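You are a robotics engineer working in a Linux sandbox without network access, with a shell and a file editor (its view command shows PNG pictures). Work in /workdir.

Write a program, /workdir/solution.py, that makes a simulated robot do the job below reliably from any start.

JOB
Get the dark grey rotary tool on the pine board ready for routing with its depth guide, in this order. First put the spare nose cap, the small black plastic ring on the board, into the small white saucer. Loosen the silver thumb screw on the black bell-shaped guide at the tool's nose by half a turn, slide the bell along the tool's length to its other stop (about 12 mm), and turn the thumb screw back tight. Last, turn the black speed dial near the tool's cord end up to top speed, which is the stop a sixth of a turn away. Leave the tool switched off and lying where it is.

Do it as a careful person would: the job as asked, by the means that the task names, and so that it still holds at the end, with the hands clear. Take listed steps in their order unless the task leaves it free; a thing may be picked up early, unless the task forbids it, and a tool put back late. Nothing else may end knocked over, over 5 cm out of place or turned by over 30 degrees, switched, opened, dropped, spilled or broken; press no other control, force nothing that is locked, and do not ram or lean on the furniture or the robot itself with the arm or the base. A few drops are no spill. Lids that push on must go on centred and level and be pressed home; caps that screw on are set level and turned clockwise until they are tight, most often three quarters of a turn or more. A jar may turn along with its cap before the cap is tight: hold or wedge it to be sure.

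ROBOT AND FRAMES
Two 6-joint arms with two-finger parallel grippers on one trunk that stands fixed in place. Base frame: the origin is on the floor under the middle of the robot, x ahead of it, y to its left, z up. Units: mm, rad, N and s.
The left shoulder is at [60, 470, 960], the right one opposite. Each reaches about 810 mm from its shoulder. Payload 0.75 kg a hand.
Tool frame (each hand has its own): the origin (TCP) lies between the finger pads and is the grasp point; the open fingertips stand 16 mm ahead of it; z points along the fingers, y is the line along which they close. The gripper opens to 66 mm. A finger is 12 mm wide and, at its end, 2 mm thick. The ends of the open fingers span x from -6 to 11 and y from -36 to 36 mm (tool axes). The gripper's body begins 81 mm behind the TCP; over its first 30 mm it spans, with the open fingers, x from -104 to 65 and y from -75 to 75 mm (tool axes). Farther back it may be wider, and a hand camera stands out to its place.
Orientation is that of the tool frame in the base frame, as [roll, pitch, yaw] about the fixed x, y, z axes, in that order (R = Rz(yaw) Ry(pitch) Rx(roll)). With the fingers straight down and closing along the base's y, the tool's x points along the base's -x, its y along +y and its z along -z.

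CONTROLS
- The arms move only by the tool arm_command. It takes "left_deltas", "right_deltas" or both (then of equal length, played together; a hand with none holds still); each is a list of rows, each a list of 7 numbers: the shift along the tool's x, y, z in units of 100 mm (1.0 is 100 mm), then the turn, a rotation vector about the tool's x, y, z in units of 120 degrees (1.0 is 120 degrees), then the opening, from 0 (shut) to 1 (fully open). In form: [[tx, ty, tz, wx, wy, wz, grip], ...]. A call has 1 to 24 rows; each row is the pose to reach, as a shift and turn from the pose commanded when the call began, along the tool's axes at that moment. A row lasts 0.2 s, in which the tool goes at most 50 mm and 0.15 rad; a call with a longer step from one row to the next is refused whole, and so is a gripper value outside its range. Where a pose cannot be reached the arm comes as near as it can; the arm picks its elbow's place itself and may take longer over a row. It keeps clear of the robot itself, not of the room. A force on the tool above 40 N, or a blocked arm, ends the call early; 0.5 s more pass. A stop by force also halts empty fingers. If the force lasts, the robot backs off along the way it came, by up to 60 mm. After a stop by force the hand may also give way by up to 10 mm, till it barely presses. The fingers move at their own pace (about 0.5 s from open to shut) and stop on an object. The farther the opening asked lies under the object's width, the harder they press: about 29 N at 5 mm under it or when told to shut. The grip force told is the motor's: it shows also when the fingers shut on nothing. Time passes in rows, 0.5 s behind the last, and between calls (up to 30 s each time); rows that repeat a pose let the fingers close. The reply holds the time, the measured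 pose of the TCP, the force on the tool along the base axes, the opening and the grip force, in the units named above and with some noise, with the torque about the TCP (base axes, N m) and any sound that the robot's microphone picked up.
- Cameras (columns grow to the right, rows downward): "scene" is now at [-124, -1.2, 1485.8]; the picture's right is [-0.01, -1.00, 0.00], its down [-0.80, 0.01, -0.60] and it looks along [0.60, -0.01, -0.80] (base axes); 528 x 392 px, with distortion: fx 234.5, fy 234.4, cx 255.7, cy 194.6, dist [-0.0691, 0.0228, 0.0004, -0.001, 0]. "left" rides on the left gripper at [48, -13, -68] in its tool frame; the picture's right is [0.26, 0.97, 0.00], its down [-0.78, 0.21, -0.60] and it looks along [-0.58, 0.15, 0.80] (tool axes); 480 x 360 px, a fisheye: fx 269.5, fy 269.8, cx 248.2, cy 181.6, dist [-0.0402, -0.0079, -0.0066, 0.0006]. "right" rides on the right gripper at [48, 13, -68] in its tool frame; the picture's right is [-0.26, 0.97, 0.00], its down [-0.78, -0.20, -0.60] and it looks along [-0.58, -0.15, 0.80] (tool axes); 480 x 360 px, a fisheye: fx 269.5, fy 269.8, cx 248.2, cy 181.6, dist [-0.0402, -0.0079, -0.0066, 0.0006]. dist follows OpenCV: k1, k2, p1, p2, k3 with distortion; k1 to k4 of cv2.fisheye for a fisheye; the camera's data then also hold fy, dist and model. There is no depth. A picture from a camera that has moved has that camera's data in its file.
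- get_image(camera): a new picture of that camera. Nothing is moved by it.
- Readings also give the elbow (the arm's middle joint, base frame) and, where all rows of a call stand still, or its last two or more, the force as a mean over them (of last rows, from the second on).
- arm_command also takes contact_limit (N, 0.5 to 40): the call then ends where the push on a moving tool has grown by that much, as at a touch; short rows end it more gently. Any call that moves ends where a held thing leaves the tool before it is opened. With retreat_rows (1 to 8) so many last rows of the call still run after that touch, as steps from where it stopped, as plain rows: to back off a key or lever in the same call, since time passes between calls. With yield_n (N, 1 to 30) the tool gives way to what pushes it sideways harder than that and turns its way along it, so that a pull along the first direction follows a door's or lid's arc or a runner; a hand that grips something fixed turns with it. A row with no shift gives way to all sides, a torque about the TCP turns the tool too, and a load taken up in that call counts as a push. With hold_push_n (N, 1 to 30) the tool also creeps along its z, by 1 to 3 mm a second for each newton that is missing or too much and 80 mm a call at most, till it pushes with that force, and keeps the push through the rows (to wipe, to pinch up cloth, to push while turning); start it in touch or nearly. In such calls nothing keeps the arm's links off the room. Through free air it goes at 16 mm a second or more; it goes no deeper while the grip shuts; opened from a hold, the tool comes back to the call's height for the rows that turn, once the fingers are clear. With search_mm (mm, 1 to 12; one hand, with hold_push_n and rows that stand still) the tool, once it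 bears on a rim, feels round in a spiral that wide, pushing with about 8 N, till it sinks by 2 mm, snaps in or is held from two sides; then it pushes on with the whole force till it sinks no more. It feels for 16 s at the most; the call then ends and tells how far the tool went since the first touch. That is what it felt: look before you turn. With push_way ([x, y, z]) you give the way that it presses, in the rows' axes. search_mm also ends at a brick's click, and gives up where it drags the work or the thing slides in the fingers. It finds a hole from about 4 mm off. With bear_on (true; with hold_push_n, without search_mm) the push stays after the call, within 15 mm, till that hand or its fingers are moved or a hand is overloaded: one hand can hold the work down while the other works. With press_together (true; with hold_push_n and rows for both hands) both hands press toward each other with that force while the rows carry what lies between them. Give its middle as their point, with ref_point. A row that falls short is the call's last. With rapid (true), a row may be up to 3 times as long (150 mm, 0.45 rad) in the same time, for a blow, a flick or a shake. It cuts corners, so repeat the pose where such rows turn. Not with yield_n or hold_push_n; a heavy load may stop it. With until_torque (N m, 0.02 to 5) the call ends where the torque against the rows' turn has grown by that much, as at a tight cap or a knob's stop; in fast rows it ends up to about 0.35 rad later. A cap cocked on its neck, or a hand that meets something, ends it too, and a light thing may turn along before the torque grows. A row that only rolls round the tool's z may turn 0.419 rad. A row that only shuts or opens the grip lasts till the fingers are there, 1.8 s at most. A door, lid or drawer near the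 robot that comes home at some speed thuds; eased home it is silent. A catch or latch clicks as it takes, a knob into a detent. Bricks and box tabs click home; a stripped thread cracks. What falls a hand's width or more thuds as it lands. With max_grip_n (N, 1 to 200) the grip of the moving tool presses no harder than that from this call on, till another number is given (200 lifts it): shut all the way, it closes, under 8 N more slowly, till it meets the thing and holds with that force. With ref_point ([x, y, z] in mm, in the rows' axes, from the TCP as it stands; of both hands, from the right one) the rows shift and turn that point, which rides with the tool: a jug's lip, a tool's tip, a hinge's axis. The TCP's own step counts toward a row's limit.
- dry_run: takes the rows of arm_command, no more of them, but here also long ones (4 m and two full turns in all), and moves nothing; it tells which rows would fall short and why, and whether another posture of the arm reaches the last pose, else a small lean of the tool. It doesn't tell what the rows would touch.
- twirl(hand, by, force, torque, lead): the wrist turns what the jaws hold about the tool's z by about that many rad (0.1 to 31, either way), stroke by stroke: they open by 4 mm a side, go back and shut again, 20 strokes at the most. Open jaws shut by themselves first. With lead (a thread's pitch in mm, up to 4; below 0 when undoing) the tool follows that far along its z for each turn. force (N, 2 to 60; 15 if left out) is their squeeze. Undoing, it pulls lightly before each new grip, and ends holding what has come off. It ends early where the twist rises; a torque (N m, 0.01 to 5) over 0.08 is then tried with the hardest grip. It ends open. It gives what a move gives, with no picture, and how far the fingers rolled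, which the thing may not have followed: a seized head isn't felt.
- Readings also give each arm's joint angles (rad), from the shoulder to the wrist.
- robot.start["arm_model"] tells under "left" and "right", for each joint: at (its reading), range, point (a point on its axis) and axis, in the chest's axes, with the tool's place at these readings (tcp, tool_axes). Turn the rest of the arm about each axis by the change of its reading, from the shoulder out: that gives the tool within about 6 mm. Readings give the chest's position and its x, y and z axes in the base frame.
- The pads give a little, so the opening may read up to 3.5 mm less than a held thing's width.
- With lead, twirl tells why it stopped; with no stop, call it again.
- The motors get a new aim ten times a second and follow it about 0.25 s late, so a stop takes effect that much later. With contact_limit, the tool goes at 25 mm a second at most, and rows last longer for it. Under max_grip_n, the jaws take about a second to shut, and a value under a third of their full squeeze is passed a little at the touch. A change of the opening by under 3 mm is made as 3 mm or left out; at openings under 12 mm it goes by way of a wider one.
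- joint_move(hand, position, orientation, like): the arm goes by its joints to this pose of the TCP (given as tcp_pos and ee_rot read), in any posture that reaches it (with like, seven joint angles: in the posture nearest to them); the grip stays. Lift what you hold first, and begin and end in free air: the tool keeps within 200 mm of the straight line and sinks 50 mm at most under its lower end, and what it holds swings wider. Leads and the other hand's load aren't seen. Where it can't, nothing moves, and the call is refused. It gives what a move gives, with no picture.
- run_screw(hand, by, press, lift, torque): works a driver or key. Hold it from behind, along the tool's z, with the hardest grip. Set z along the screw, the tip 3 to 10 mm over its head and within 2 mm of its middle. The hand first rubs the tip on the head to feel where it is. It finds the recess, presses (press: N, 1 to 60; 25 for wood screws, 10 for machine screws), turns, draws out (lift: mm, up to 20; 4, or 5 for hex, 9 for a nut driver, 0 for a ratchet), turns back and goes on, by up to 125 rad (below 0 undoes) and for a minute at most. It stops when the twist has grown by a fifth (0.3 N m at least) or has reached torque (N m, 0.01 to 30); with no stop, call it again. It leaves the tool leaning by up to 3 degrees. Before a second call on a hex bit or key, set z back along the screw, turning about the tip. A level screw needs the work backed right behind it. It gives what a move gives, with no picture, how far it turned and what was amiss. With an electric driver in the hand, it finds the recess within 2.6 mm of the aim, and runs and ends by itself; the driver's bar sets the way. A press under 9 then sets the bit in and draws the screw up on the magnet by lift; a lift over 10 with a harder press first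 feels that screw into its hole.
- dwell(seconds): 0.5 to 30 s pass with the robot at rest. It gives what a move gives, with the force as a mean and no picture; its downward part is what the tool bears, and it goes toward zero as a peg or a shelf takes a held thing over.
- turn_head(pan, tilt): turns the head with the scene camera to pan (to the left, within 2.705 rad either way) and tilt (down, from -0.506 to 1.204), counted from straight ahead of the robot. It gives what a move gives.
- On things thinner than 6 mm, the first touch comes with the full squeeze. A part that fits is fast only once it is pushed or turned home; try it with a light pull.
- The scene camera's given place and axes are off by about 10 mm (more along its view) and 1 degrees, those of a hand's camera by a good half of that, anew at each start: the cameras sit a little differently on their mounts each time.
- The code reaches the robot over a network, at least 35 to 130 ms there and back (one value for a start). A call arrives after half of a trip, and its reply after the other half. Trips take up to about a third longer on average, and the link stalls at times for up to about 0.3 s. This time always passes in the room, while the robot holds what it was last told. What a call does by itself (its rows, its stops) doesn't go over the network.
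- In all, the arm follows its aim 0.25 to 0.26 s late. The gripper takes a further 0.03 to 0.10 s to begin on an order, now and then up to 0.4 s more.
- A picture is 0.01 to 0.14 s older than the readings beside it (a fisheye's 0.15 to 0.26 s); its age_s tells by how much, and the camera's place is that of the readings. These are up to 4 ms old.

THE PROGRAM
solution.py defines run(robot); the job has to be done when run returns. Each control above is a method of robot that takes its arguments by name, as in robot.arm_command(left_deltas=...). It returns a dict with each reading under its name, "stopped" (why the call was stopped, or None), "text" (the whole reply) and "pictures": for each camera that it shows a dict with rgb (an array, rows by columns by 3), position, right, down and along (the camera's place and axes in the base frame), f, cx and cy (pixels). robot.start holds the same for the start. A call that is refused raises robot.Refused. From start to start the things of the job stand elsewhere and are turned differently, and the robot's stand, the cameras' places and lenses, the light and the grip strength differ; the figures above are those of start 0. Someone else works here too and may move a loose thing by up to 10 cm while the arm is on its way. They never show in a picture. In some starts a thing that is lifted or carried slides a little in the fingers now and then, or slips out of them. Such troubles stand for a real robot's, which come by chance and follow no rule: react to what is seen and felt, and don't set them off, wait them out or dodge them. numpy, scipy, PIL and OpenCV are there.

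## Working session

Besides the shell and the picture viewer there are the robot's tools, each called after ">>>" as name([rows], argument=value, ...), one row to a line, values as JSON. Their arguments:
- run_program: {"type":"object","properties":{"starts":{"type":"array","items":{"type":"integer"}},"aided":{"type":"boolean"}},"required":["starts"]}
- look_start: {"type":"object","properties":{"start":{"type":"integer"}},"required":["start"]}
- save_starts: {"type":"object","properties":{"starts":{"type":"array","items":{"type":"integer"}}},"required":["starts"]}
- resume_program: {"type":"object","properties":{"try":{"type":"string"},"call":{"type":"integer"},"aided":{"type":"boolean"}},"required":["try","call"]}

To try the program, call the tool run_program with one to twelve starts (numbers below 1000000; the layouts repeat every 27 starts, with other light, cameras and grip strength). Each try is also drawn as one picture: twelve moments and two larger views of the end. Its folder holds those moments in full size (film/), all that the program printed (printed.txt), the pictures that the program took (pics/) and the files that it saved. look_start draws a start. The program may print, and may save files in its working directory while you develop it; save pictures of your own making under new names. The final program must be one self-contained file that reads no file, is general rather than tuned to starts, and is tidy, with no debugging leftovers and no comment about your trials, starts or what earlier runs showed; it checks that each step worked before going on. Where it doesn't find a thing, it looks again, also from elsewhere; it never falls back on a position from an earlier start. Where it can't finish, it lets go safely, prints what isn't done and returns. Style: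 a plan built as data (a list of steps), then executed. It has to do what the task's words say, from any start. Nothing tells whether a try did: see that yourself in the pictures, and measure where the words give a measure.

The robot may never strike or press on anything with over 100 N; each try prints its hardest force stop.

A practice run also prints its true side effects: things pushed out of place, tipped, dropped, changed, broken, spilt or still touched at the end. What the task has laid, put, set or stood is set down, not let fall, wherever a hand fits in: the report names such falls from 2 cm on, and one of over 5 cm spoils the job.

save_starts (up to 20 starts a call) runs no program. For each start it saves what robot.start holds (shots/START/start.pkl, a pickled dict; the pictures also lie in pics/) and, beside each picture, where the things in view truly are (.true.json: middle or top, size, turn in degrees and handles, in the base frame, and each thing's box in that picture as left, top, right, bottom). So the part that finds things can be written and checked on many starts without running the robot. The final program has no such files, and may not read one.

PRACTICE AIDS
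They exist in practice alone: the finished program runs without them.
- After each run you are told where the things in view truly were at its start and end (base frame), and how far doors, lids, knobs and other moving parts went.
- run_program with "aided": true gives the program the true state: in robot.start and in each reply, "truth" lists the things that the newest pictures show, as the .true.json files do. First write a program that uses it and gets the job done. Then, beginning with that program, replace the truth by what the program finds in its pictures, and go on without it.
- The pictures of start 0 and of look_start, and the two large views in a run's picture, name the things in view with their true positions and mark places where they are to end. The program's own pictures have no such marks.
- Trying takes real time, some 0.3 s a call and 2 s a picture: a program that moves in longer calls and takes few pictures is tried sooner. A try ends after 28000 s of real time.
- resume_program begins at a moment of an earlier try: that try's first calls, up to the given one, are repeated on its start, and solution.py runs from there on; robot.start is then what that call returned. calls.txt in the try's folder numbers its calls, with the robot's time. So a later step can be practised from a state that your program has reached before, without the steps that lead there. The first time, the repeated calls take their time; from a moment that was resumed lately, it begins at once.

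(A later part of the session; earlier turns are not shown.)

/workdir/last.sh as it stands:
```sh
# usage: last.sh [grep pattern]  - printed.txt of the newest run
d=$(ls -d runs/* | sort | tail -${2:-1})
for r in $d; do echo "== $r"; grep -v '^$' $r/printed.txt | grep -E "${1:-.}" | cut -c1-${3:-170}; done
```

>>> run_program(starts=[120,121,122,123,124,125,126,127,128,129,130,131])

```text
start 120: the program ran to its end; ended at 507 s after 244 calls; force stops 0; side effects: none; picture: runs/032_start120/film.png
truly, at the start (base frame, mm): nose cap middle [565.0, -76.0, 786.0], turned 90.0 degrees; oil saucer middle [412.0, 87.0, 794.0], turned -102.0 degrees; depth guide thumb screw middle [510.0, 27.0, 838.0], turned to 0.0 degrees (shut 0.0, open 180.0); depth guide bell middle [510.0, 11.0, 812.0], slid to -0.0 (shut 0.0, open 12.0); rotary tool speed dial middle [510.0, 173.0, 835.0], turned to 120.0 degrees (shut 0.0, open 180.0); rotary tool power switch middle [510.0, 139.0, 834.0], slid to 0.0 (shut 0.0, open 13.0); rotary tool middle [510.0, 136.0, 805.0], turned -180.0 degrees; pine board middle [487.0, 83.0, 769.0], turned 104.0 degrees; depth guide middle [510.0, 29.0, 808.0], turned -180.0 degrees; collet wrench middle [460.0, -87.0, 780.0], turned 99.0 degrees; spiral cutting bit middle [509.0, -58.0, 780.0], turned 163.0 degrees; disc grinding stone middle [528.0, -84.0, 785.0], turned -74.0 degrees
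truly, at the end (base frame, mm): nose cap middle [413.0, 91.0, 794.0], turned 124.0 degrees; oil saucer middle [412.0, 87.0, 794.0], turned -102.0 degrees; depth guide thumb screw middle [517.0, 13.0, 838.0], turned to 0.0 degrees (shut 0.0, open 180.0); depth guide bell middle [518.0, -4.0, 812.0], slid to 12.0 (shut 0.0, open 12.0); rotary tool speed dial middle [505.0, 170.0, 836.0], turned to 180.0 degrees (shut 0.0, open 180.0); rotary tool power switch middle [508.0, 136.0, 835.0], slid to -0.0 (shut 0.0, open 13.0); rotary tool middle [508.0, 133.0, 806.0], turned -176.0 degrees; collet wrench middle [460.0, -87.0, 780.0], turned 99.0 degrees; pine board middle [487.0, 83.0, 769.0], turned 104.0 degrees; shaft lock button middle [514.0, 54.0, 825.0], slid to -0.0 (shut 0.0, open 3.0)
truly, parts that move: depth guide thumb screw turns from 0 (shut) to 180 (open) degrees: 0 at the start, 0 to 180 on the way, 0 at the end; depth guide bell slides from 0 (shut) to 12 (open) mm: -0 at the start, -0 to 12 on the way, 12 at the end; rotary tool speed dial turns from 0 (shut) to 180 (open) degrees: 120 at the start, 119.9 to 180 on the way, 180 at the end; rotary tool power switch slides from 0 (shut) to 13 (open) mm: 0 at the start, 0 to 0 on the way, -0 at the end; shaft lock button slides from 0 (shut) to 3 (open) mm: -0 at the start, -0 to -0 on the way, -0 at the end; collet nut turns from 0 (shut) to 180 (open) degrees: 0 at the start, 0 to 0 on the way, 0 at the end; rotary tool spindle turns from 0 (shut) to 360 (open) degrees: 0 at the start, 0 to 0 on the way, -0 at the end
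All steps are done.

start 121: the program ran to its end; ended at 504 s after 244 calls; force stops 0; side effects: none; picture: runs/032_start121/film.png
truly, at the start (base frame, mm): nose cap middle [565.0, -126.0, 786.0], turned 90.0 degrees; oil saucer middle [421.0, 2.0, 794.0], turned -76.0 degrees; depth guide thumb screw middle [510.0, -23.0, 838.0], turned to 0.0 degrees (shut 0.0, open 180.0); depth guide bell middle [510.0, -39.0, 812.0], slid to -0.0 (shut 0.0, open 12.0); rotary tool speed dial middle [510.0, 123.0, 835.0], turned to 120.0 degrees (shut 0.0, open 180.0); rotary tool power switch middle [510.0, 89.0, 834.0], slid to 0.0 (shut 0.0, open 13.0); rotary tool middle [510.0, 86.0, 805.0], turned -180.0 degrees; pine board middle [487.0, 33.0, 769.0], turned 104.0 degrees; depth guide middle [510.0, -21.0, 808.0], turned -180.0 degrees; collet wrench middle [460.0, -137.0, 780.0], turned 99.0 degrees; disc grinding stone middle [528.0, -134.0, 785.0], turned -74.0 degrees
truly, at the end (base frame, mm): nose cap middle [423.0, 3.0, 794.0], turned 119.0 degrees; oil saucer middle [422.0, 3.0, 794.0], turned -76.0 degrees; depth guide bell middle [500.0, -54.0, 812.0], slid to 12.0 (shut 0.0, open 12.0); rotary tool speed dial middle [506.0, 120.0, 836.0], turned to 180.0 degrees (shut 0.0, open 180.0); collet wrench middle [460.0, -137.0, 780.0], turned 99.0 degrees; rotary tool middle [505.0, 83.0, 806.0], turned 178.0 degrees
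truly, parts that move: depth guide thumb screw turns from 0 (shut) to 180 (open) degrees: 0 at the start, 0 to 180 on the way, 0 at the end; depth guide bell slides from 0 (shut) to 12 (open) mm: -0 at the start, -0 to 12 on the way, 12 at the end; rotary tool speed dial turns from 0 (shut) to 180 (open) degrees: 120 at the start, 118.8 to 180 on the way, 180 at the end; rotary tool power switch slides from 0 (shut) to 13 (open) mm: 0 at the start, 0 to 0 on the way, -0 at the end; shaft lock button slides from 0 (shut) to 3 (open) mm: -0 at the start, -0 to -0 on the way, -0 at the end; collet nut turns from 0 (shut) to 180 (open) degrees: 0 at the start, 0 to 0 on the way, 0 at the end
All steps are done.

start 122: the program ran to its end; ended at 510 s after 261 calls; force stops 0; side effects: none; picture: runs/032_start122/film.png
truly, at the start (base frame, mm): nose cap middle [565.0, -76.0, 786.0], turned 90.0 degrees; oil saucer middle [415.0, 47.0, 794.0], turned 94.0 degrees; depth guide bell middle [510.0, 10.0, 812.0], slid to -0.0 (shut 0.0, open 12.0); rotary tool speed dial middle [510.0, 173.0, 835.0], turned to 120.0 degrees (shut 0.0, open 180.0); collet wrench middle [460.0, -87.0, 780.0], turned 99.0 degrees; spiral cutting bit middle [509.0, -58.0, 780.0], turned 163.0 degrees; disc grinding stone middle [528.0, -84.0, 785.0], turned -74.0 degrees; depth guide middle [510.0, 29.0, 808.0], turned -180.0 degrees; rotary tool power switch middle [510.0, 139.0, 834.0], slid to 0.0 (shut 0.0, open 13.0); pine board middle [487.0, 83.0, 769.0], turned 104.0 degrees; rotary tool middle [510.0, 136.0, 805.0], turned -180.0 degrees
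truly, at the end (base frame, mm): nose cap middle [416.0, 48.0, 794.0], turned 123.0 degrees; oil saucer middle [415.0, 47.0, 794.0], turned 94.0 degrees; depth guide thumb screw middle [504.0, 17.0, 838.0], turned to 0.1 degrees (shut 0.0, open 180.0); depth guide bell middle [504.0, 0.0, 812.0], slid to 12.0 (shut 0.0, open 12.0); rotary tool speed dial middle [506.0, 175.0, 836.0], turned to 180.0 degrees (shut 0.0, open 180.0); rotary tool middle [505.0, 138.0, 806.0], turned 179.0 degrees; collet wrench middle [460.0, -87.0, 780.0], turned 99.0 degrees; shaft lock button middle [505.0, 58.0, 825.0], slid to -0.0 (shut 0.0, open 3.0)
truly, parts that move: depth guide bell slides from 0 (shut) to 12 (open) mm: -0 at the start, -0 to 12 on the way, 12 at the end; rotary tool speed dial turns from 0 (shut) to 180 (open) degrees: 120 at the start, 120 to 180 on the way, 180 at the end; rotary tool power switch slides from 0 (shut) to 13 (open) mm: 0 at the start, 0 to 0 on the way, -0 at the end; depth guide thumb screw turns from 0 (shut) to 180 (open) degrees: 0 at the start, 0 to 180 on the way, 0.1 at the end; shaft lock button slides from 0 (shut) to 3 (open) mm: -0 at the start, -0 to -0 on the way, -0 at the end; collet nut turns from 0 (shut) to 180 (open) degrees: 0 at the start, 0 to 0 on the way, 0 at the end; rotary tool spindle turns from 0 (shut) to 360 (open) degrees: 0 at the start, 0 to 0 on the way, 0 at the end
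All steps are done.

start 123: the program ran to its end; ended at 519 s after 256 calls; force stops 0; side effects: none; picture: runs/032_start123/film.png
truly, at the start (base frame, mm): nose cap middle [565.0, -76.0, 786.0], turned 90.0 degrees; oil saucer middle [397.0, 142.0, 794.0], turned -123.0 degrees; depth guide thumb screw middle [510.0, 27.0, 838.0], turned to 0.0 degrees (shut 0.0, open 180.0); depth guide bell middle [510.0, 10.0, 812.0], slid to -0.0 (shut 0.0, open 12.0); rotary tool speed dial middle [510.0, 173.0, 835.0], turned to 120.0 degrees (shut 0.0, open 180.0); rotary tool power switch middle [510.0, 139.0, 834.0], slid to 0.0 (shut 0.0, open 13.0); rotary tool middle [510.0, 136.0, 805.0], turned -180.0 degrees; depth guide middle [510.0, 29.0, 808.0], turned -180.0 degrees; pine board middle [487.0, 83.0, 769.0], turned 104.0 degrees; collet wrench middle [460.0, -87.0, 780.0], turned 99.0 degrees; disc grinding stone middle [528.0, -84.0, 785.0], turned -74.0 degrees
truly, at the end (base frame, mm): nose cap middle [391.0, 144.0, 794.0], turned 144.0 degrees; oil saucer middle [391.0, 139.0, 794.0], turned -123.0 degrees; depth guide bell middle [508.0, -2.0, 812.0], slid to 12.0 (shut 0.0, open 12.0); rotary tool speed dial middle [507.0, 173.0, 836.0], turned to 180.0 degrees (shut 0.0, open 180.0); rotary tool middle [507.0, 136.0, 806.0], turned -180.0 degrees; collet wrench middle [460.0, -87.0, 780.0], turned 99.0 degrees; pine board middle [487.0, 83.0, 769.0], turned 104.0 degrees
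truly, parts that move: depth guide thumb screw turns from 0 (shut) to 180 (open) degrees: 0 at the start, 0 to 180 on the way, 0.2 at the end; depth guide bell slides from 0 (shut) to 12 (open) mm: -0 at the start, -0 to 12 on the way, 12 at the end; rotary tool speed dial turns from 0 (shut) to 180 (open) degrees: 120 at the start, 120 to 180 on the way, 180 at the end; rotary tool power switch slides from 0 (shut) to 13 (open) mm: 0 at the start, 0 to 0 on the way, 0 at the end; shaft lock button slides from 0 (shut) to 3 (open) mm: -0 at the start, -0 to -0 on the way, -0 at the end; collet nut turns from 0 (shut) to 180 (open) degrees: 0 at the start, 0 to 0 on the way, 0 at the end; rotary tool spindle turns from 0 (shut) to 360 (open) degrees: 0 at the start, 0 to 0 on the way, -0 at the end
All steps are done.

start 124: the program ran to its end; ended at 511 s after 250 calls; force stops 0; side effects: none; picture: runs/032_start124/film.png
truly, at the start (base frame, mm): nose cap middle [565.0, -76.0, 786.0], turned 90.0 degrees; oil saucer middle [406.0, 103.0, 794.0], turned -105.0 degrees; depth guide bell middle [510.0, 10.0, 812.0], slid to -0.0 (shut 0.0, open 12.0); rotary tool speed dial middle [510.0, 173.0, 835.0], turned to 120.0 degrees (shut 0.0, open 180.0); rotary tool power switch middle [510.0, 139.0, 834.0], slid to 0.0 (shut 0.0, open 13.0); rotary tool middle [510.0, 136.0, 805.0], turned -180.0 degrees; collet wrench middle [460.0, -87.0, 780.0], turned 99.0 degrees; pine board middle [487.0, 83.0, 769.0], turned 104.0 degrees; spiral cutting bit middle [509.0, -58.0, 780.0], turned 163.0 degrees; depth guide middle [510.0, 29.0, 808.0], turned -180.0 degrees; disc grinding stone middle [528.0, -84.0, 785.0], turned -74.0 degrees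; polishing compound block middle [740.0, 300.0, 771.0], turned 96.0 degrees
truly, at the end (base frame, mm): nose cap middle [404.0, 111.0, 794.0], turned 130.0 degrees; oil saucer middle [404.0, 105.0, 794.0], turned -99.0 degrees; depth guide bell middle [505.0, -1.0, 812.0], slid to 12.0 (shut 0.0, open 12.0); rotary tool speed dial middle [509.0, 173.0, 836.0], turned to 180.0 degrees (shut 0.0, open 180.0); rotary tool middle [508.0, 136.0, 806.0], turned 178.0 degrees; collet wrench middle [460.0, -87.0, 780.0], turned 99.0 degrees; shaft lock button middle [506.0, 57.0, 825.0], slid to -0.0 (shut 0.0, open 3.0); pine board middle [487.0, 83.0, 769.0], turned 104.0 degrees
truly, parts that move: depth guide bell slides from 0 (shut) to 12 (open) mm: -0 at the start, -0 to 12 on the way, 12 at the end; rotary tool speed dial turns from 0 (shut) to 180 (open) degrees: 120 at the start, 120 to 180 on the way, 180 at the end; rotary tool power switch slides from 0 (shut) to 13 (open) mm: 0 at the start, 0 to 0 on the way, -0 at the end; depth guide thumb screw turns from 0 (shut) to 180 (open) degrees: 0 at the start, 0 to 180 on the way, 1.2 at the end; shaft lock button slides from 0 (shut) to 3 (open) mm: -0 at the start, -0 to -0 on the way, -0 at the end; collet nut turns from 0 (shut) to 180 (open) degrees: 0 at the start, 0 to 0 on the way, 0 at the end; rotary tool spindle turns from 0 (shut) to 360 (open) degrees: 0 at the start, 0 to 0 on the way, -0 at the end
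All steps are done.

start 125: the program ran to its end; ended at 508 s after 250 calls; force stops 0; side effects: none; picture: runs/032_start125/film.png
truly, at the start (base frame, mm): nose cap middle [615.0, -76.0, 786.0], turned 90.0 degrees; oil saucer middle [457.0, 109.0, 794.0], turned 130.0 degrees; depth guide thumb screw middle [560.0, 27.0, 838.0], turned to 0.0 degrees (shut 0.0, open 180.0); depth guide bell middle [560.0, 10.0, 812.0], slid to -0.0 (shut 0.0, open 12.0); rotary tool speed dial middle [560.0, 173.0, 835.0], turned to 120.0 degrees (shut 0.0, open 180.0); rotary tool power switch middle [560.0, 139.0, 834.0], slid to 0.0 (shut 0.0, open 13.0); rotary tool middle [560.0, 136.0, 805.0], turned -180.0 degrees; depth guide middle [560.0, 29.0, 808.0], turned -180.0 degrees; pine board middle [537.0, 83.0, 769.0], turned 104.0 degrees; collet wrench middle [510.0, -87.0, 780.0], turned 99.0 degrees
truly, at the end (base frame, mm): nose cap middle [463.0, 103.0, 794.0], turned 106.0 degrees; oil saucer middle [458.0, 102.0, 794.0], turned 132.0 degrees; depth guide bell middle [557.0, -1.0, 812.0], slid to 12.0 (shut 0.0, open 12.0); rotary tool speed dial middle [556.0, 173.0, 836.0], turned to 180.0 degrees (shut 0.0, open 180.0); rotary tool middle [556.0, 136.0, 806.0], turned -180.0 degrees; collet wrench middle [510.0, -87.0, 780.0], turned 99.0 degrees
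truly, parts that move: depth guide thumb screw turns from 0 (shut) to 180 (open) degrees: 0 at the start, 0 to 179.9 on the way, 0 at the end; depth guide bell slides from 0 (shut) to 12 (open) mm: -0 at the start, -0 to 12 on the way, 12 at the end; rotary tool speed dial turns from 0 (shut) to 180 (open) degrees: 120 at the start, 120 to 180 on the way, 180 at the end; rotary tool power switch slides from 0 (shut) to 13 (open) mm: 0 at the start, 0 to 0 on the way, -0 at the end; shaft lock button slides from 0 (shut) to 3 (open) mm: -0 at the start, -0 to -0 on the way, -0 at the end; collet nut turns from 0 (shut) to 180 (open) degrees: 0 at the start, 0 to 0 on the way, 0 at the end; rotary tool spindle turns from 0 (shut) to 360 (open) degrees: 0 at the start, 0 to 0 on the way, 0 at the end
All steps are done.

start 126: the program ran to its end; ended at 490 s after 242 calls; force stops 0; side effects: none; picture: runs/032_start126/film.png
truly, at the start (base frame, mm): nose cap middle [565.0, -126.0, 786.0], turned 90.0 degrees; oil saucer middle [400.0, 85.0, 794.0], turned -54.0 degrees; depth guide bell middle [510.0, -39.0, 812.0], slid to -0.0 (shut 0.0, open 12.0); rotary tool speed dial middle [510.0, 123.0, 835.0], turned to 120.0 degrees (shut 0.0, open 180.0); collet wrench middle [460.0, -137.0, 780.0], turned 99.0 degrees; spiral cutting bit middle [509.0, -108.0, 780.0], turned 163.0 degrees; depth guide middle [510.0, -21.0, 808.0], turned -180.0 degrees; rotary tool power switch middle [510.0, 89.0, 834.0], slid to 0.0 (shut 0.0, open 13.0); disc grinding stone middle [528.0, -134.0, 785.0], turned -74.0 degrees; rotary tool middle [510.0, 86.0, 805.0], turned -180.0 degrees; pine board middle [487.0, 33.0, 769.0], turned 104.0 degrees
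truly, at the end (base frame, mm): nose cap middle [404.0, 85.0, 794.0], turned 123.0 degrees; oil saucer middle [400.0, 83.0, 794.0], turned -56.0 degrees; depth guide bell middle [505.0, -54.0, 812.0], slid to 12.0 (shut 0.0, open 12.0); rotary tool speed dial middle [506.0, 121.0, 836.0], turned to 180.0 degrees (shut 0.0, open 180.0); collet wrench middle [460.0, -137.0, 780.0], turned 99.0 degrees; spiral cutting bit middle [509.0, -108.0, 780.0], turned 163.0 degrees; rotary tool middle [505.0, 84.0, 806.0], turned 180.0 degrees
truly, parts that move: depth guide bell slides from 0 (shut) to 12 (open) mm: -0 at the start, -0 to 12 on the way, 12 at the end; rotary tool speed dial turns from 0 (shut) to 180 (open) degrees: 120 at the start, 119.9 to 180 on the way, 180 at the end; rotary tool power switch slides from 0 (shut) to 13 (open) mm: 0 at the start, 0 to 0 on the way, -0 at the end; depth guide thumb screw turns from 0 (shut) to 180 (open) degrees: 0 at the start, 0 to 180 on the way, 0 at the end; shaft lock button slides from 0 (shut) to 3 (open) mm: -0 at the start, -0 to -0 on the way, -0 at the end; collet nut turns from 0 (shut) to 180 (open) degrees: 0 at the start, 0 to 0 on the way, 0 at the end; rotary tool spindle turns from 0 (shut) to 360 (open) degrees: 0 at the start, 0 to 0 on the way, -0 at the end
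All steps are done.

start 127: the program ran to its end; ended at 515 s after 247 calls; force stops 0; side effects: none; picture: runs/032_start127/film.png
truly, at the start (base frame, mm): nose cap middle [565.0, -76.0, 786.0], turned 90.0 degrees; oil saucer middle [404.0, 75.0, 794.0], turned -174.0 degrees; depth guide thumb screw middle [510.0, 27.0, 838.0], turned to 0.0 degrees (shut 0.0, open 180.0); depth guide bell middle [510.0, 10.0, 812.0], slid to -0.0 (shut 0.0, open 12.0); rotary tool speed dial middle [510.0, 173.0, 835.0], turned to 120.0 degrees (shut 0.0, open 180.0); rotary tool power switch middle [510.0, 139.0, 834.0], slid to 0.0 (shut 0.0, open 13.0); rotary tool middle [510.0, 136.0, 805.0], turned -180.0 degrees; depth guide middle [510.0, 29.0, 808.0], turned -180.0 degrees; pine board middle [487.0, 83.0, 769.0], turned 104.0 degrees; collet wrench middle [460.0, -87.0, 780.0], turned 99.0 degrees; disc grinding stone middle [528.0, -84.0, 785.0], turned -74.0 degrees
truly, at the end (base frame, mm): nose cap middle [404.0, 77.0, 794.0], turned 124.0 degrees; oil saucer middle [404.0, 75.0, 794.0], turned -174.0 degrees; depth guide thumb screw middle [502.0, 14.0, 838.0], turned to 0.1 degrees (shut 0.0, open 180.0); depth guide bell middle [502.0, -3.0, 812.0], slid to 12.0 (shut 0.0, open 12.0); rotary tool speed dial middle [505.0, 172.0, 835.0], turned to 180.0 degrees (shut 0.0, open 180.0); rotary tool middle [504.0, 135.0, 805.0], turned 179.0 degrees; collet wrench middle [460.0, -87.0, 780.0], turned 99.0 degrees; shaft lock button middle [503.0, 55.0, 825.0], slid to -0.0 (shut 0.0, open 3.0); pine board middle [487.0, 83.0, 769.0], turned 104.0 degrees
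truly, parts that move: depth guide thumb screw turns from 0 (shut) to 180 (open) degrees: 0 at the start, 0 to 180 on the way, 0.1 at the end; depth guide bell slides from 0 (shut) to 12 (open) mm: -0 at the start, -0 to 12 on the way, 12 at the end; rotary tool speed dial turns from 0 (shut) to 180 (open) degrees: 120 at the start, 119.5 to 180 on the way, 180 at the end; rotary tool power switch slides from 0 (shut) to 13 (open) mm: 0 at the start, 0 to 0 on the way, -0 at the end; shaft lock button slides from 0 (shut) to 3 (open) mm: -0 at the start, -0 to -0 on the way, -0 at the end; collet nut turns from 0 (shut) to 180 (open) degrees: 0 at the start, 0 to 0 on the way, 0 at the end; rotary tool spindle turns from 0 (shut) to 360 (open) degrees: 0 at the start, 0 to 0 on the way, 0 at the end
All steps are done.

start 128: the program ran to its end; ended at 495 s after 232 calls; force stops 0; side effects: none; picture: runs/032_start128/film.png
truly, at the start (base frame, mm): nose cap middle [515.0, -76.0, 786.0], turned 90.0 degrees; oil saucer middle [362.0, 116.0, 794.0], turned -93.0 degrees; depth guide thumb screw middle [460.0, 27.0, 838.0], turned to 0.0 degrees (shut 0.0, open 180.0); depth guide bell middle [460.0, 11.0, 812.0], slid to -0.0 (shut 0.0, open 12.0); rotary tool speed dial middle [460.0, 173.0, 835.0], turned to 120.0 degrees (shut 0.0, open 180.0); rotary tool middle [460.0, 136.0, 805.0], turned -180.0 degrees; shaft lock button middle [460.0, 57.0, 825.0], slid to -0.0 (shut 0.0, open 3.0); pine board middle [437.0, 83.0, 769.0], turned 104.0 degrees; depth guide middle [460.0, 29.0, 808.0], turned -180.0 degrees; spiral cutting bit middle [459.0, -58.0, 780.0], turned 163.0 degrees; collet wrench middle [410.0, -87.0, 780.0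], turned 99.0 degrees; rotary tool plug middle [685.0, -550.0, 808.0], turned 90.0 degrees; disc grinding stone middle [478.0, -84.0, 785.0], turned -74.0 degrees; polishing compound block middle [690.0, 300.0, 771.0], turned 96.0 degrees
truly, at the end (base frame, mm): nose cap middle [366.0, 119.0, 794.0], turned 125.0 degrees; oil saucer middle [362.0, 116.0, 794.0], turned -93.0 degrees; depth guide bell middle [459.0, -3.0, 812.0], slid to 12.0 (shut 0.0, open 12.0); rotary tool speed dial middle [460.0, 171.0, 836.0], turned to 180.0 degrees (shut 0.0, open 180.0); rotary tool power switch middle [459.0, 137.0, 835.0], slid to -0.0 (shut 0.0, open 13.0); rotary tool middle [459.0, 134.0, 806.0], turned 180.0 degrees; collet wrench middle [410.0, -87.0, 780.0], turned 99.0 degrees; shaft lock button middle [459.0, 55.0, 825.0], slid to -0.0 (shut 0.0, open 3.0); pine board middle [437.0, 83.0, 769.0], turned 104.0 degrees; sanding drum middle [700.0, -460.0, 786.0], turned 90.0 degrees; rotary tool plug middle [685.0, -550.0, 808.0], turned 90.0 degrees
truly, parts that move: depth guide thumb screw turns from 0 (shut) to 180 (open) degrees: 0 at the start, 0 to 180 on the way, 0.1 at the end; depth guide bell slides from 0 (shut) to 12 (open) mm: -0 at the start, -0 to 12 on the way, 12 at the end; rotary tool speed dial turns from 0 (shut) to 180 (open) degrees: 120 at the start, 119.6 to 180 on the way, 180 at the end; shaft lock button slides from 0 (shut) to 3 (open) mm: -0 at the start, -0 to -0 on the way, -0 at the end; rotary tool power switch slides from 0 (shut) to 13 (open) mm: 0 at the start, 0 to 0 on the way, -0 at the end; collet nut turns from 0 (shut) to 180 (open) degrees: 0 at the start, 0 to 0 on the way, 0 at the end; rotary tool spindle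 turns from 0 (shut) to 360 (open) degrees: 0 at the start, 0 to 0 on the way, -0 at the end
All steps are done.

start 129: the program ran to its end; ended at 499 s after 247 calls; force stops 0; side effects: none; picture: runs/032_start129/film.png
truly, at the start (base frame, mm): nose cap middle [515.0, -26.0, 786.0], turned 90.0 degrees; oil saucer middle [374.0, 33.0, 794.0], turned 93.0 degrees; depth guide bell middle [460.0, 61.0, 812.0], slid to -0.0 (shut 0.0, open 12.0); rotary tool speed dial middle [460.0, 223.0, 835.0], turned to 120.0 degrees (shut 0.0, open 180.0); rotary tool power switch middle [460.0, 189.0, 834.0], slid to 0.0 (shut 0.0, open 13.0); rotary tool middle [460.0, 186.0, 805.0], turned -180.0 degrees; depth guide middle [460.0, 79.0, 808.0], turned -180.0 degrees; pine board middle [437.0, 133.0, 769.0], turned 104.0 degrees; collet wrench middle [410.0, -37.0, 780.0], turned 99.0 degrees; rotary tool plug middle [685.0, -500.0, 808.0], turned 90.0 degrees
truly, at the end (base frame, mm): nose cap middle [374.0, 38.0, 794.0], turned 131.0 degrees; oil saucer middle [374.0, 33.0, 794.0], turned 93.0 degrees; depth guide thumb screw middle [452.0, 65.0, 838.0], turned to 0.4 degrees (shut 0.0, open 180.0); depth guide bell middle [451.0, 48.0, 812.0], slid to 12.0 (shut 0.0, open 12.0); rotary tool speed dial middle [460.0, 222.0, 836.0], turned to 180.0 degrees (shut 0.0, open 180.0); rotary tool power switch middle [458.0, 188.0, 835.0], slid to -0.0 (shut 0.0, open 13.0); rotary tool middle [458.0, 185.0, 806.0], turned 177.0 degrees; shaft lock button middle [454.0, 106.0, 825.0], slid to -0.0 (shut 0.0, open 3.0); pine board middle [437.0, 133.0, 769.0], turned 104.0 degrees; depth guide middle [453.0, 79.0, 808.0], turned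 177.0 degrees; rotary tool plug middle [685.0, -500.0, 808.0], turned 90.0 degrees; sanding drum middle [700.0, -410.0, 786.0], turned 90.0 degrees; felt polishing bob middle [700.0, -346.0, 785.0], turned 90.0 degrees
truly, parts that move: depth guide bell slides from 0 (shut) to 12 (open) mm: -0 at the start, -0 to 12 on the way, 12 at the end; rotary tool speed dial turns from 0 (shut) to 180 (open) degrees: 120 at the start, 120 to 180 on the way, 180 at the end; rotary tool power switch slides from 0 (shut) to 13 (open) mm: 0 at the start, 0 to 0 on the way, -0 at the end; depth guide thumb screw turns from 0 (shut) to 180 (open) degrees: 0 at the start, 0 to 180 on the way, 0.4 at the end; shaft lock button slides from 0 (shut) to 3 (open) mm: -0 at the start, -0 to -0 on the way, -0 at the end; collet nut turns from 0 (shut) to 180 (open) degrees: 0 at the start, 0 to 0 on the way, 0 at the end; rotary tool spindle turns from 0 (shut) to 360 (open) degrees: 0 at the start, 0 to 0 on the way, 0 at the end
All steps are done.

start 130: the program ran to its end; ended at 493 s after 242 calls; force stops 0; side effects: none; picture: runs/032_start130/film.png
truly, at the start (base frame, mm): nose cap middle [565.0, -76.0, 786.0], turned 90.0 degrees; oil saucer middle [420.0, 37.0, 794.0], turned 84.0 degrees; depth guide thumb screw middle [510.0, 27.0, 838.0], turned to 0.0 degrees (shut 0.0, open 180.0); depth guide bell middle [510.0, 10.0, 812.0], slid to -0.0 (shut 0.0, open 12.0); rotary tool speed dial middle [510.0, 173.0, 835.0], turned to 120.0 degrees (shut 0.0, open 180.0); rotary tool power switch middle [510.0, 139.0, 834.0], slid to 0.0 (shut 0.0, open 13.0); rotary tool middle [510.0, 136.0, 805.0], turned -180.0 degrees; collet wrench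 middle [460.0, -87.0, 780.0], turned 99.0 degrees; depth guide middle [510.0, 29.0, 808.0], turned -180.0 degrees; pine board middle [487.0, 83.0, 769.0], turned 104.0 degrees; spiral cutting bit middle [509.0, -58.0, 780.0], turned 163.0 degrees; disc grinding stone middle [528.0, -84.0, 785.0], turned -74.0 degrees
truly, at the end (base frame, mm): nose cap middle [423.0, 38.0, 794.0], turned 122.0 degrees; oil saucer middle [420.0, 37.0, 794.0], turned 84.0 degrees; depth guide bell middle [502.0, -1.0, 812.0], slid to 12.0 (shut 0.0, open 12.0); rotary tool speed dial middle [510.0, 173.0, 836.0], turned to 180.0 degrees (shut 0.0, open 180.0); rotary tool middle [508.0, 136.0, 806.0], turned 178.0 degrees; collet wrench middle [460.0, -87.0, 780.0], turned 99.0 degrees; shaft lock button middle [505.0, 56.0, 825.0], slid to -0.0 (shut 0.0, open 3.0); pine board middle [487.0, 82.0, 769.0], turned 104.0 degrees
truly, parts that move: depth guide thumb screw turns from 0 (shut) to 180 (open) degrees: 0 at the start, 0 to 180 on the way, 0.8 at the end; depth guide bell slides from 0 (shut) to 12 (open) mm: -0 at the start, -0 to 12 on the way, 12 at the end; rotary tool speed dial turns from 0 (shut) to 180 (open) degrees: 120 at the start, 120 to 180 on the way, 180 at the end; rotary tool power switch slides from 0 (shut) to 13 (open) mm: 0 at the start, 0 to 0 on the way, -0 at the end; shaft lock button slides from 0 (shut) to 3 (open) mm: -0 at the start, -0 to -0 on the way, -0 at the end; collet nut turns from 0 (shut) to 180 (open) degrees: 0 at the start, 0 to 0 on the way, 0 at the end; rotary tool spindle turns from 0 (shut) to 360 (open) degrees: 0 at the start, 0 to 0 on the way, -0 at the end
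All steps are done.

start 131: the program ran to its end; ended at 506 s after 256 calls; force stops 0; side effects: none; picture: runs/032_start131/film.png
truly, at the start (base frame, mm): nose cap middle [565.0, -126.0, 786.0], turned 90.0 degrees; oil saucer middle [424.0, -58.0, 794.0], turned 178.0 degrees; depth guide bell middle [510.0, -39.0, 812.0], slid to -0.0 (shut 0.0, open 12.0); rotary tool speed dial middle [510.0, 123.0, 835.0], turned to 120.0 degrees (shut 0.0, open 180.0); rotary tool power switch middle [510.0, 89.0, 834.0], slid to 0.0 (shut 0.0, open 13.0); rotary tool middle [510.0, 86.0, 805.0], turned -180.0 degrees; pine board middle [487.0, 33.0, 769.0], turned 104.0 degrees; depth guide middle [510.0, -21.0, 808.0], turned -180.0 degrees; collet wrench middle [460.0, -137.0, 780.0], turned 99.0 degrees; spiral cutting bit middle [509.0, -108.0, 780.0], turned 163.0 degrees; disc grinding stone middle [528.0, -134.0, 785.0], turned -74.0 degrees
truly, at the end (base frame, mm): nose cap middle [423.0, -54.0, 794.0], turned 119.0 degrees; oil saucer middle [424.0, -58.0, 794.0], turned 178.0 degrees; depth guide bell middle [498.0, -55.0, 812.0], slid to 12.0 (shut 0.0, open 12.0); rotary tool speed dial middle [506.0, 119.0, 836.0], turned to 180.0 degrees (shut 0.0, open 180.0); collet wrench middle [460.0, -137.0, 780.0], turned 99.0 degrees; rotary tool middle [504.0, 83.0, 806.0], turned 177.0 degrees
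truly, parts that move: depth guide bell slides from 0 (shut) to 12 (open) mm: -0 at the start, -0 to 12 on the way, 12 at the end; rotary tool speed dial turns from 0 (shut) to 180 (open) degrees: 120 at the start, 120 to 180 on the way, 180 at the end; rotary tool power switch slides from 0 (shut) to 13 (open) mm: 0 at the start, 0 to 0 on the way, 0 at the end; depth guide thumb screw turns from 0 (shut) to 180 (open) degrees: 0 at the start, 0 to 180 on the way, 0.3 at the end; shaft lock button slides from 0 (shut) to 3 (open) mm: -0 at the start, -0 to -0 on the way, -0 at the end; collet nut turns from 0 (shut) to 180 (open) degrees: 0 at the start, 0 to 0 on the way, 0 at the end; rotary tool spindle turns from 0 (shut) to 360 (open) degrees: 0 at the start, 0 to 0 on the way, -0 at the end
All steps are done.
```

View /workdir/runs/032_start125/film.png

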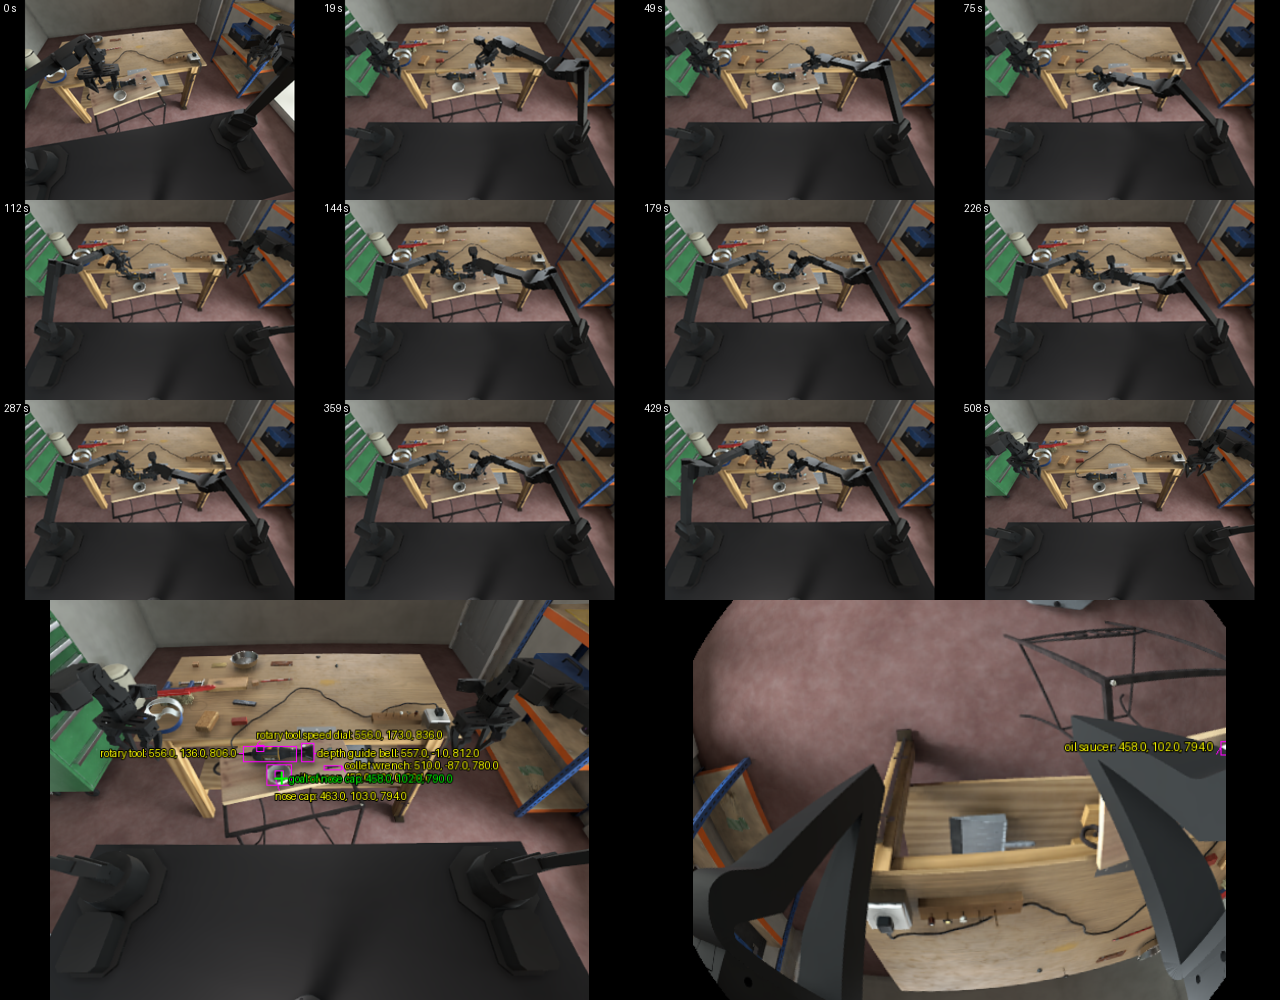

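```bash
cd /workdir && sh last.sh . 12
```

```text
== runs/032_start120
All steps are done.
== runs/032_start121
All steps are done.
== runs/032_start122
All steps are done.
== runs/032_start123
All steps are done.
== runs/032_start124
All steps are done.
== runs/032_start125
All steps are done.
== runs/032_start126
All steps are done.
== runs/032_start127
All steps are done.
== runs/032_start128
All steps are done.
== runs/032_start129
All steps are done.
== runs/032_start130
All steps are done.
== runs/032_start131
All steps are done.
```

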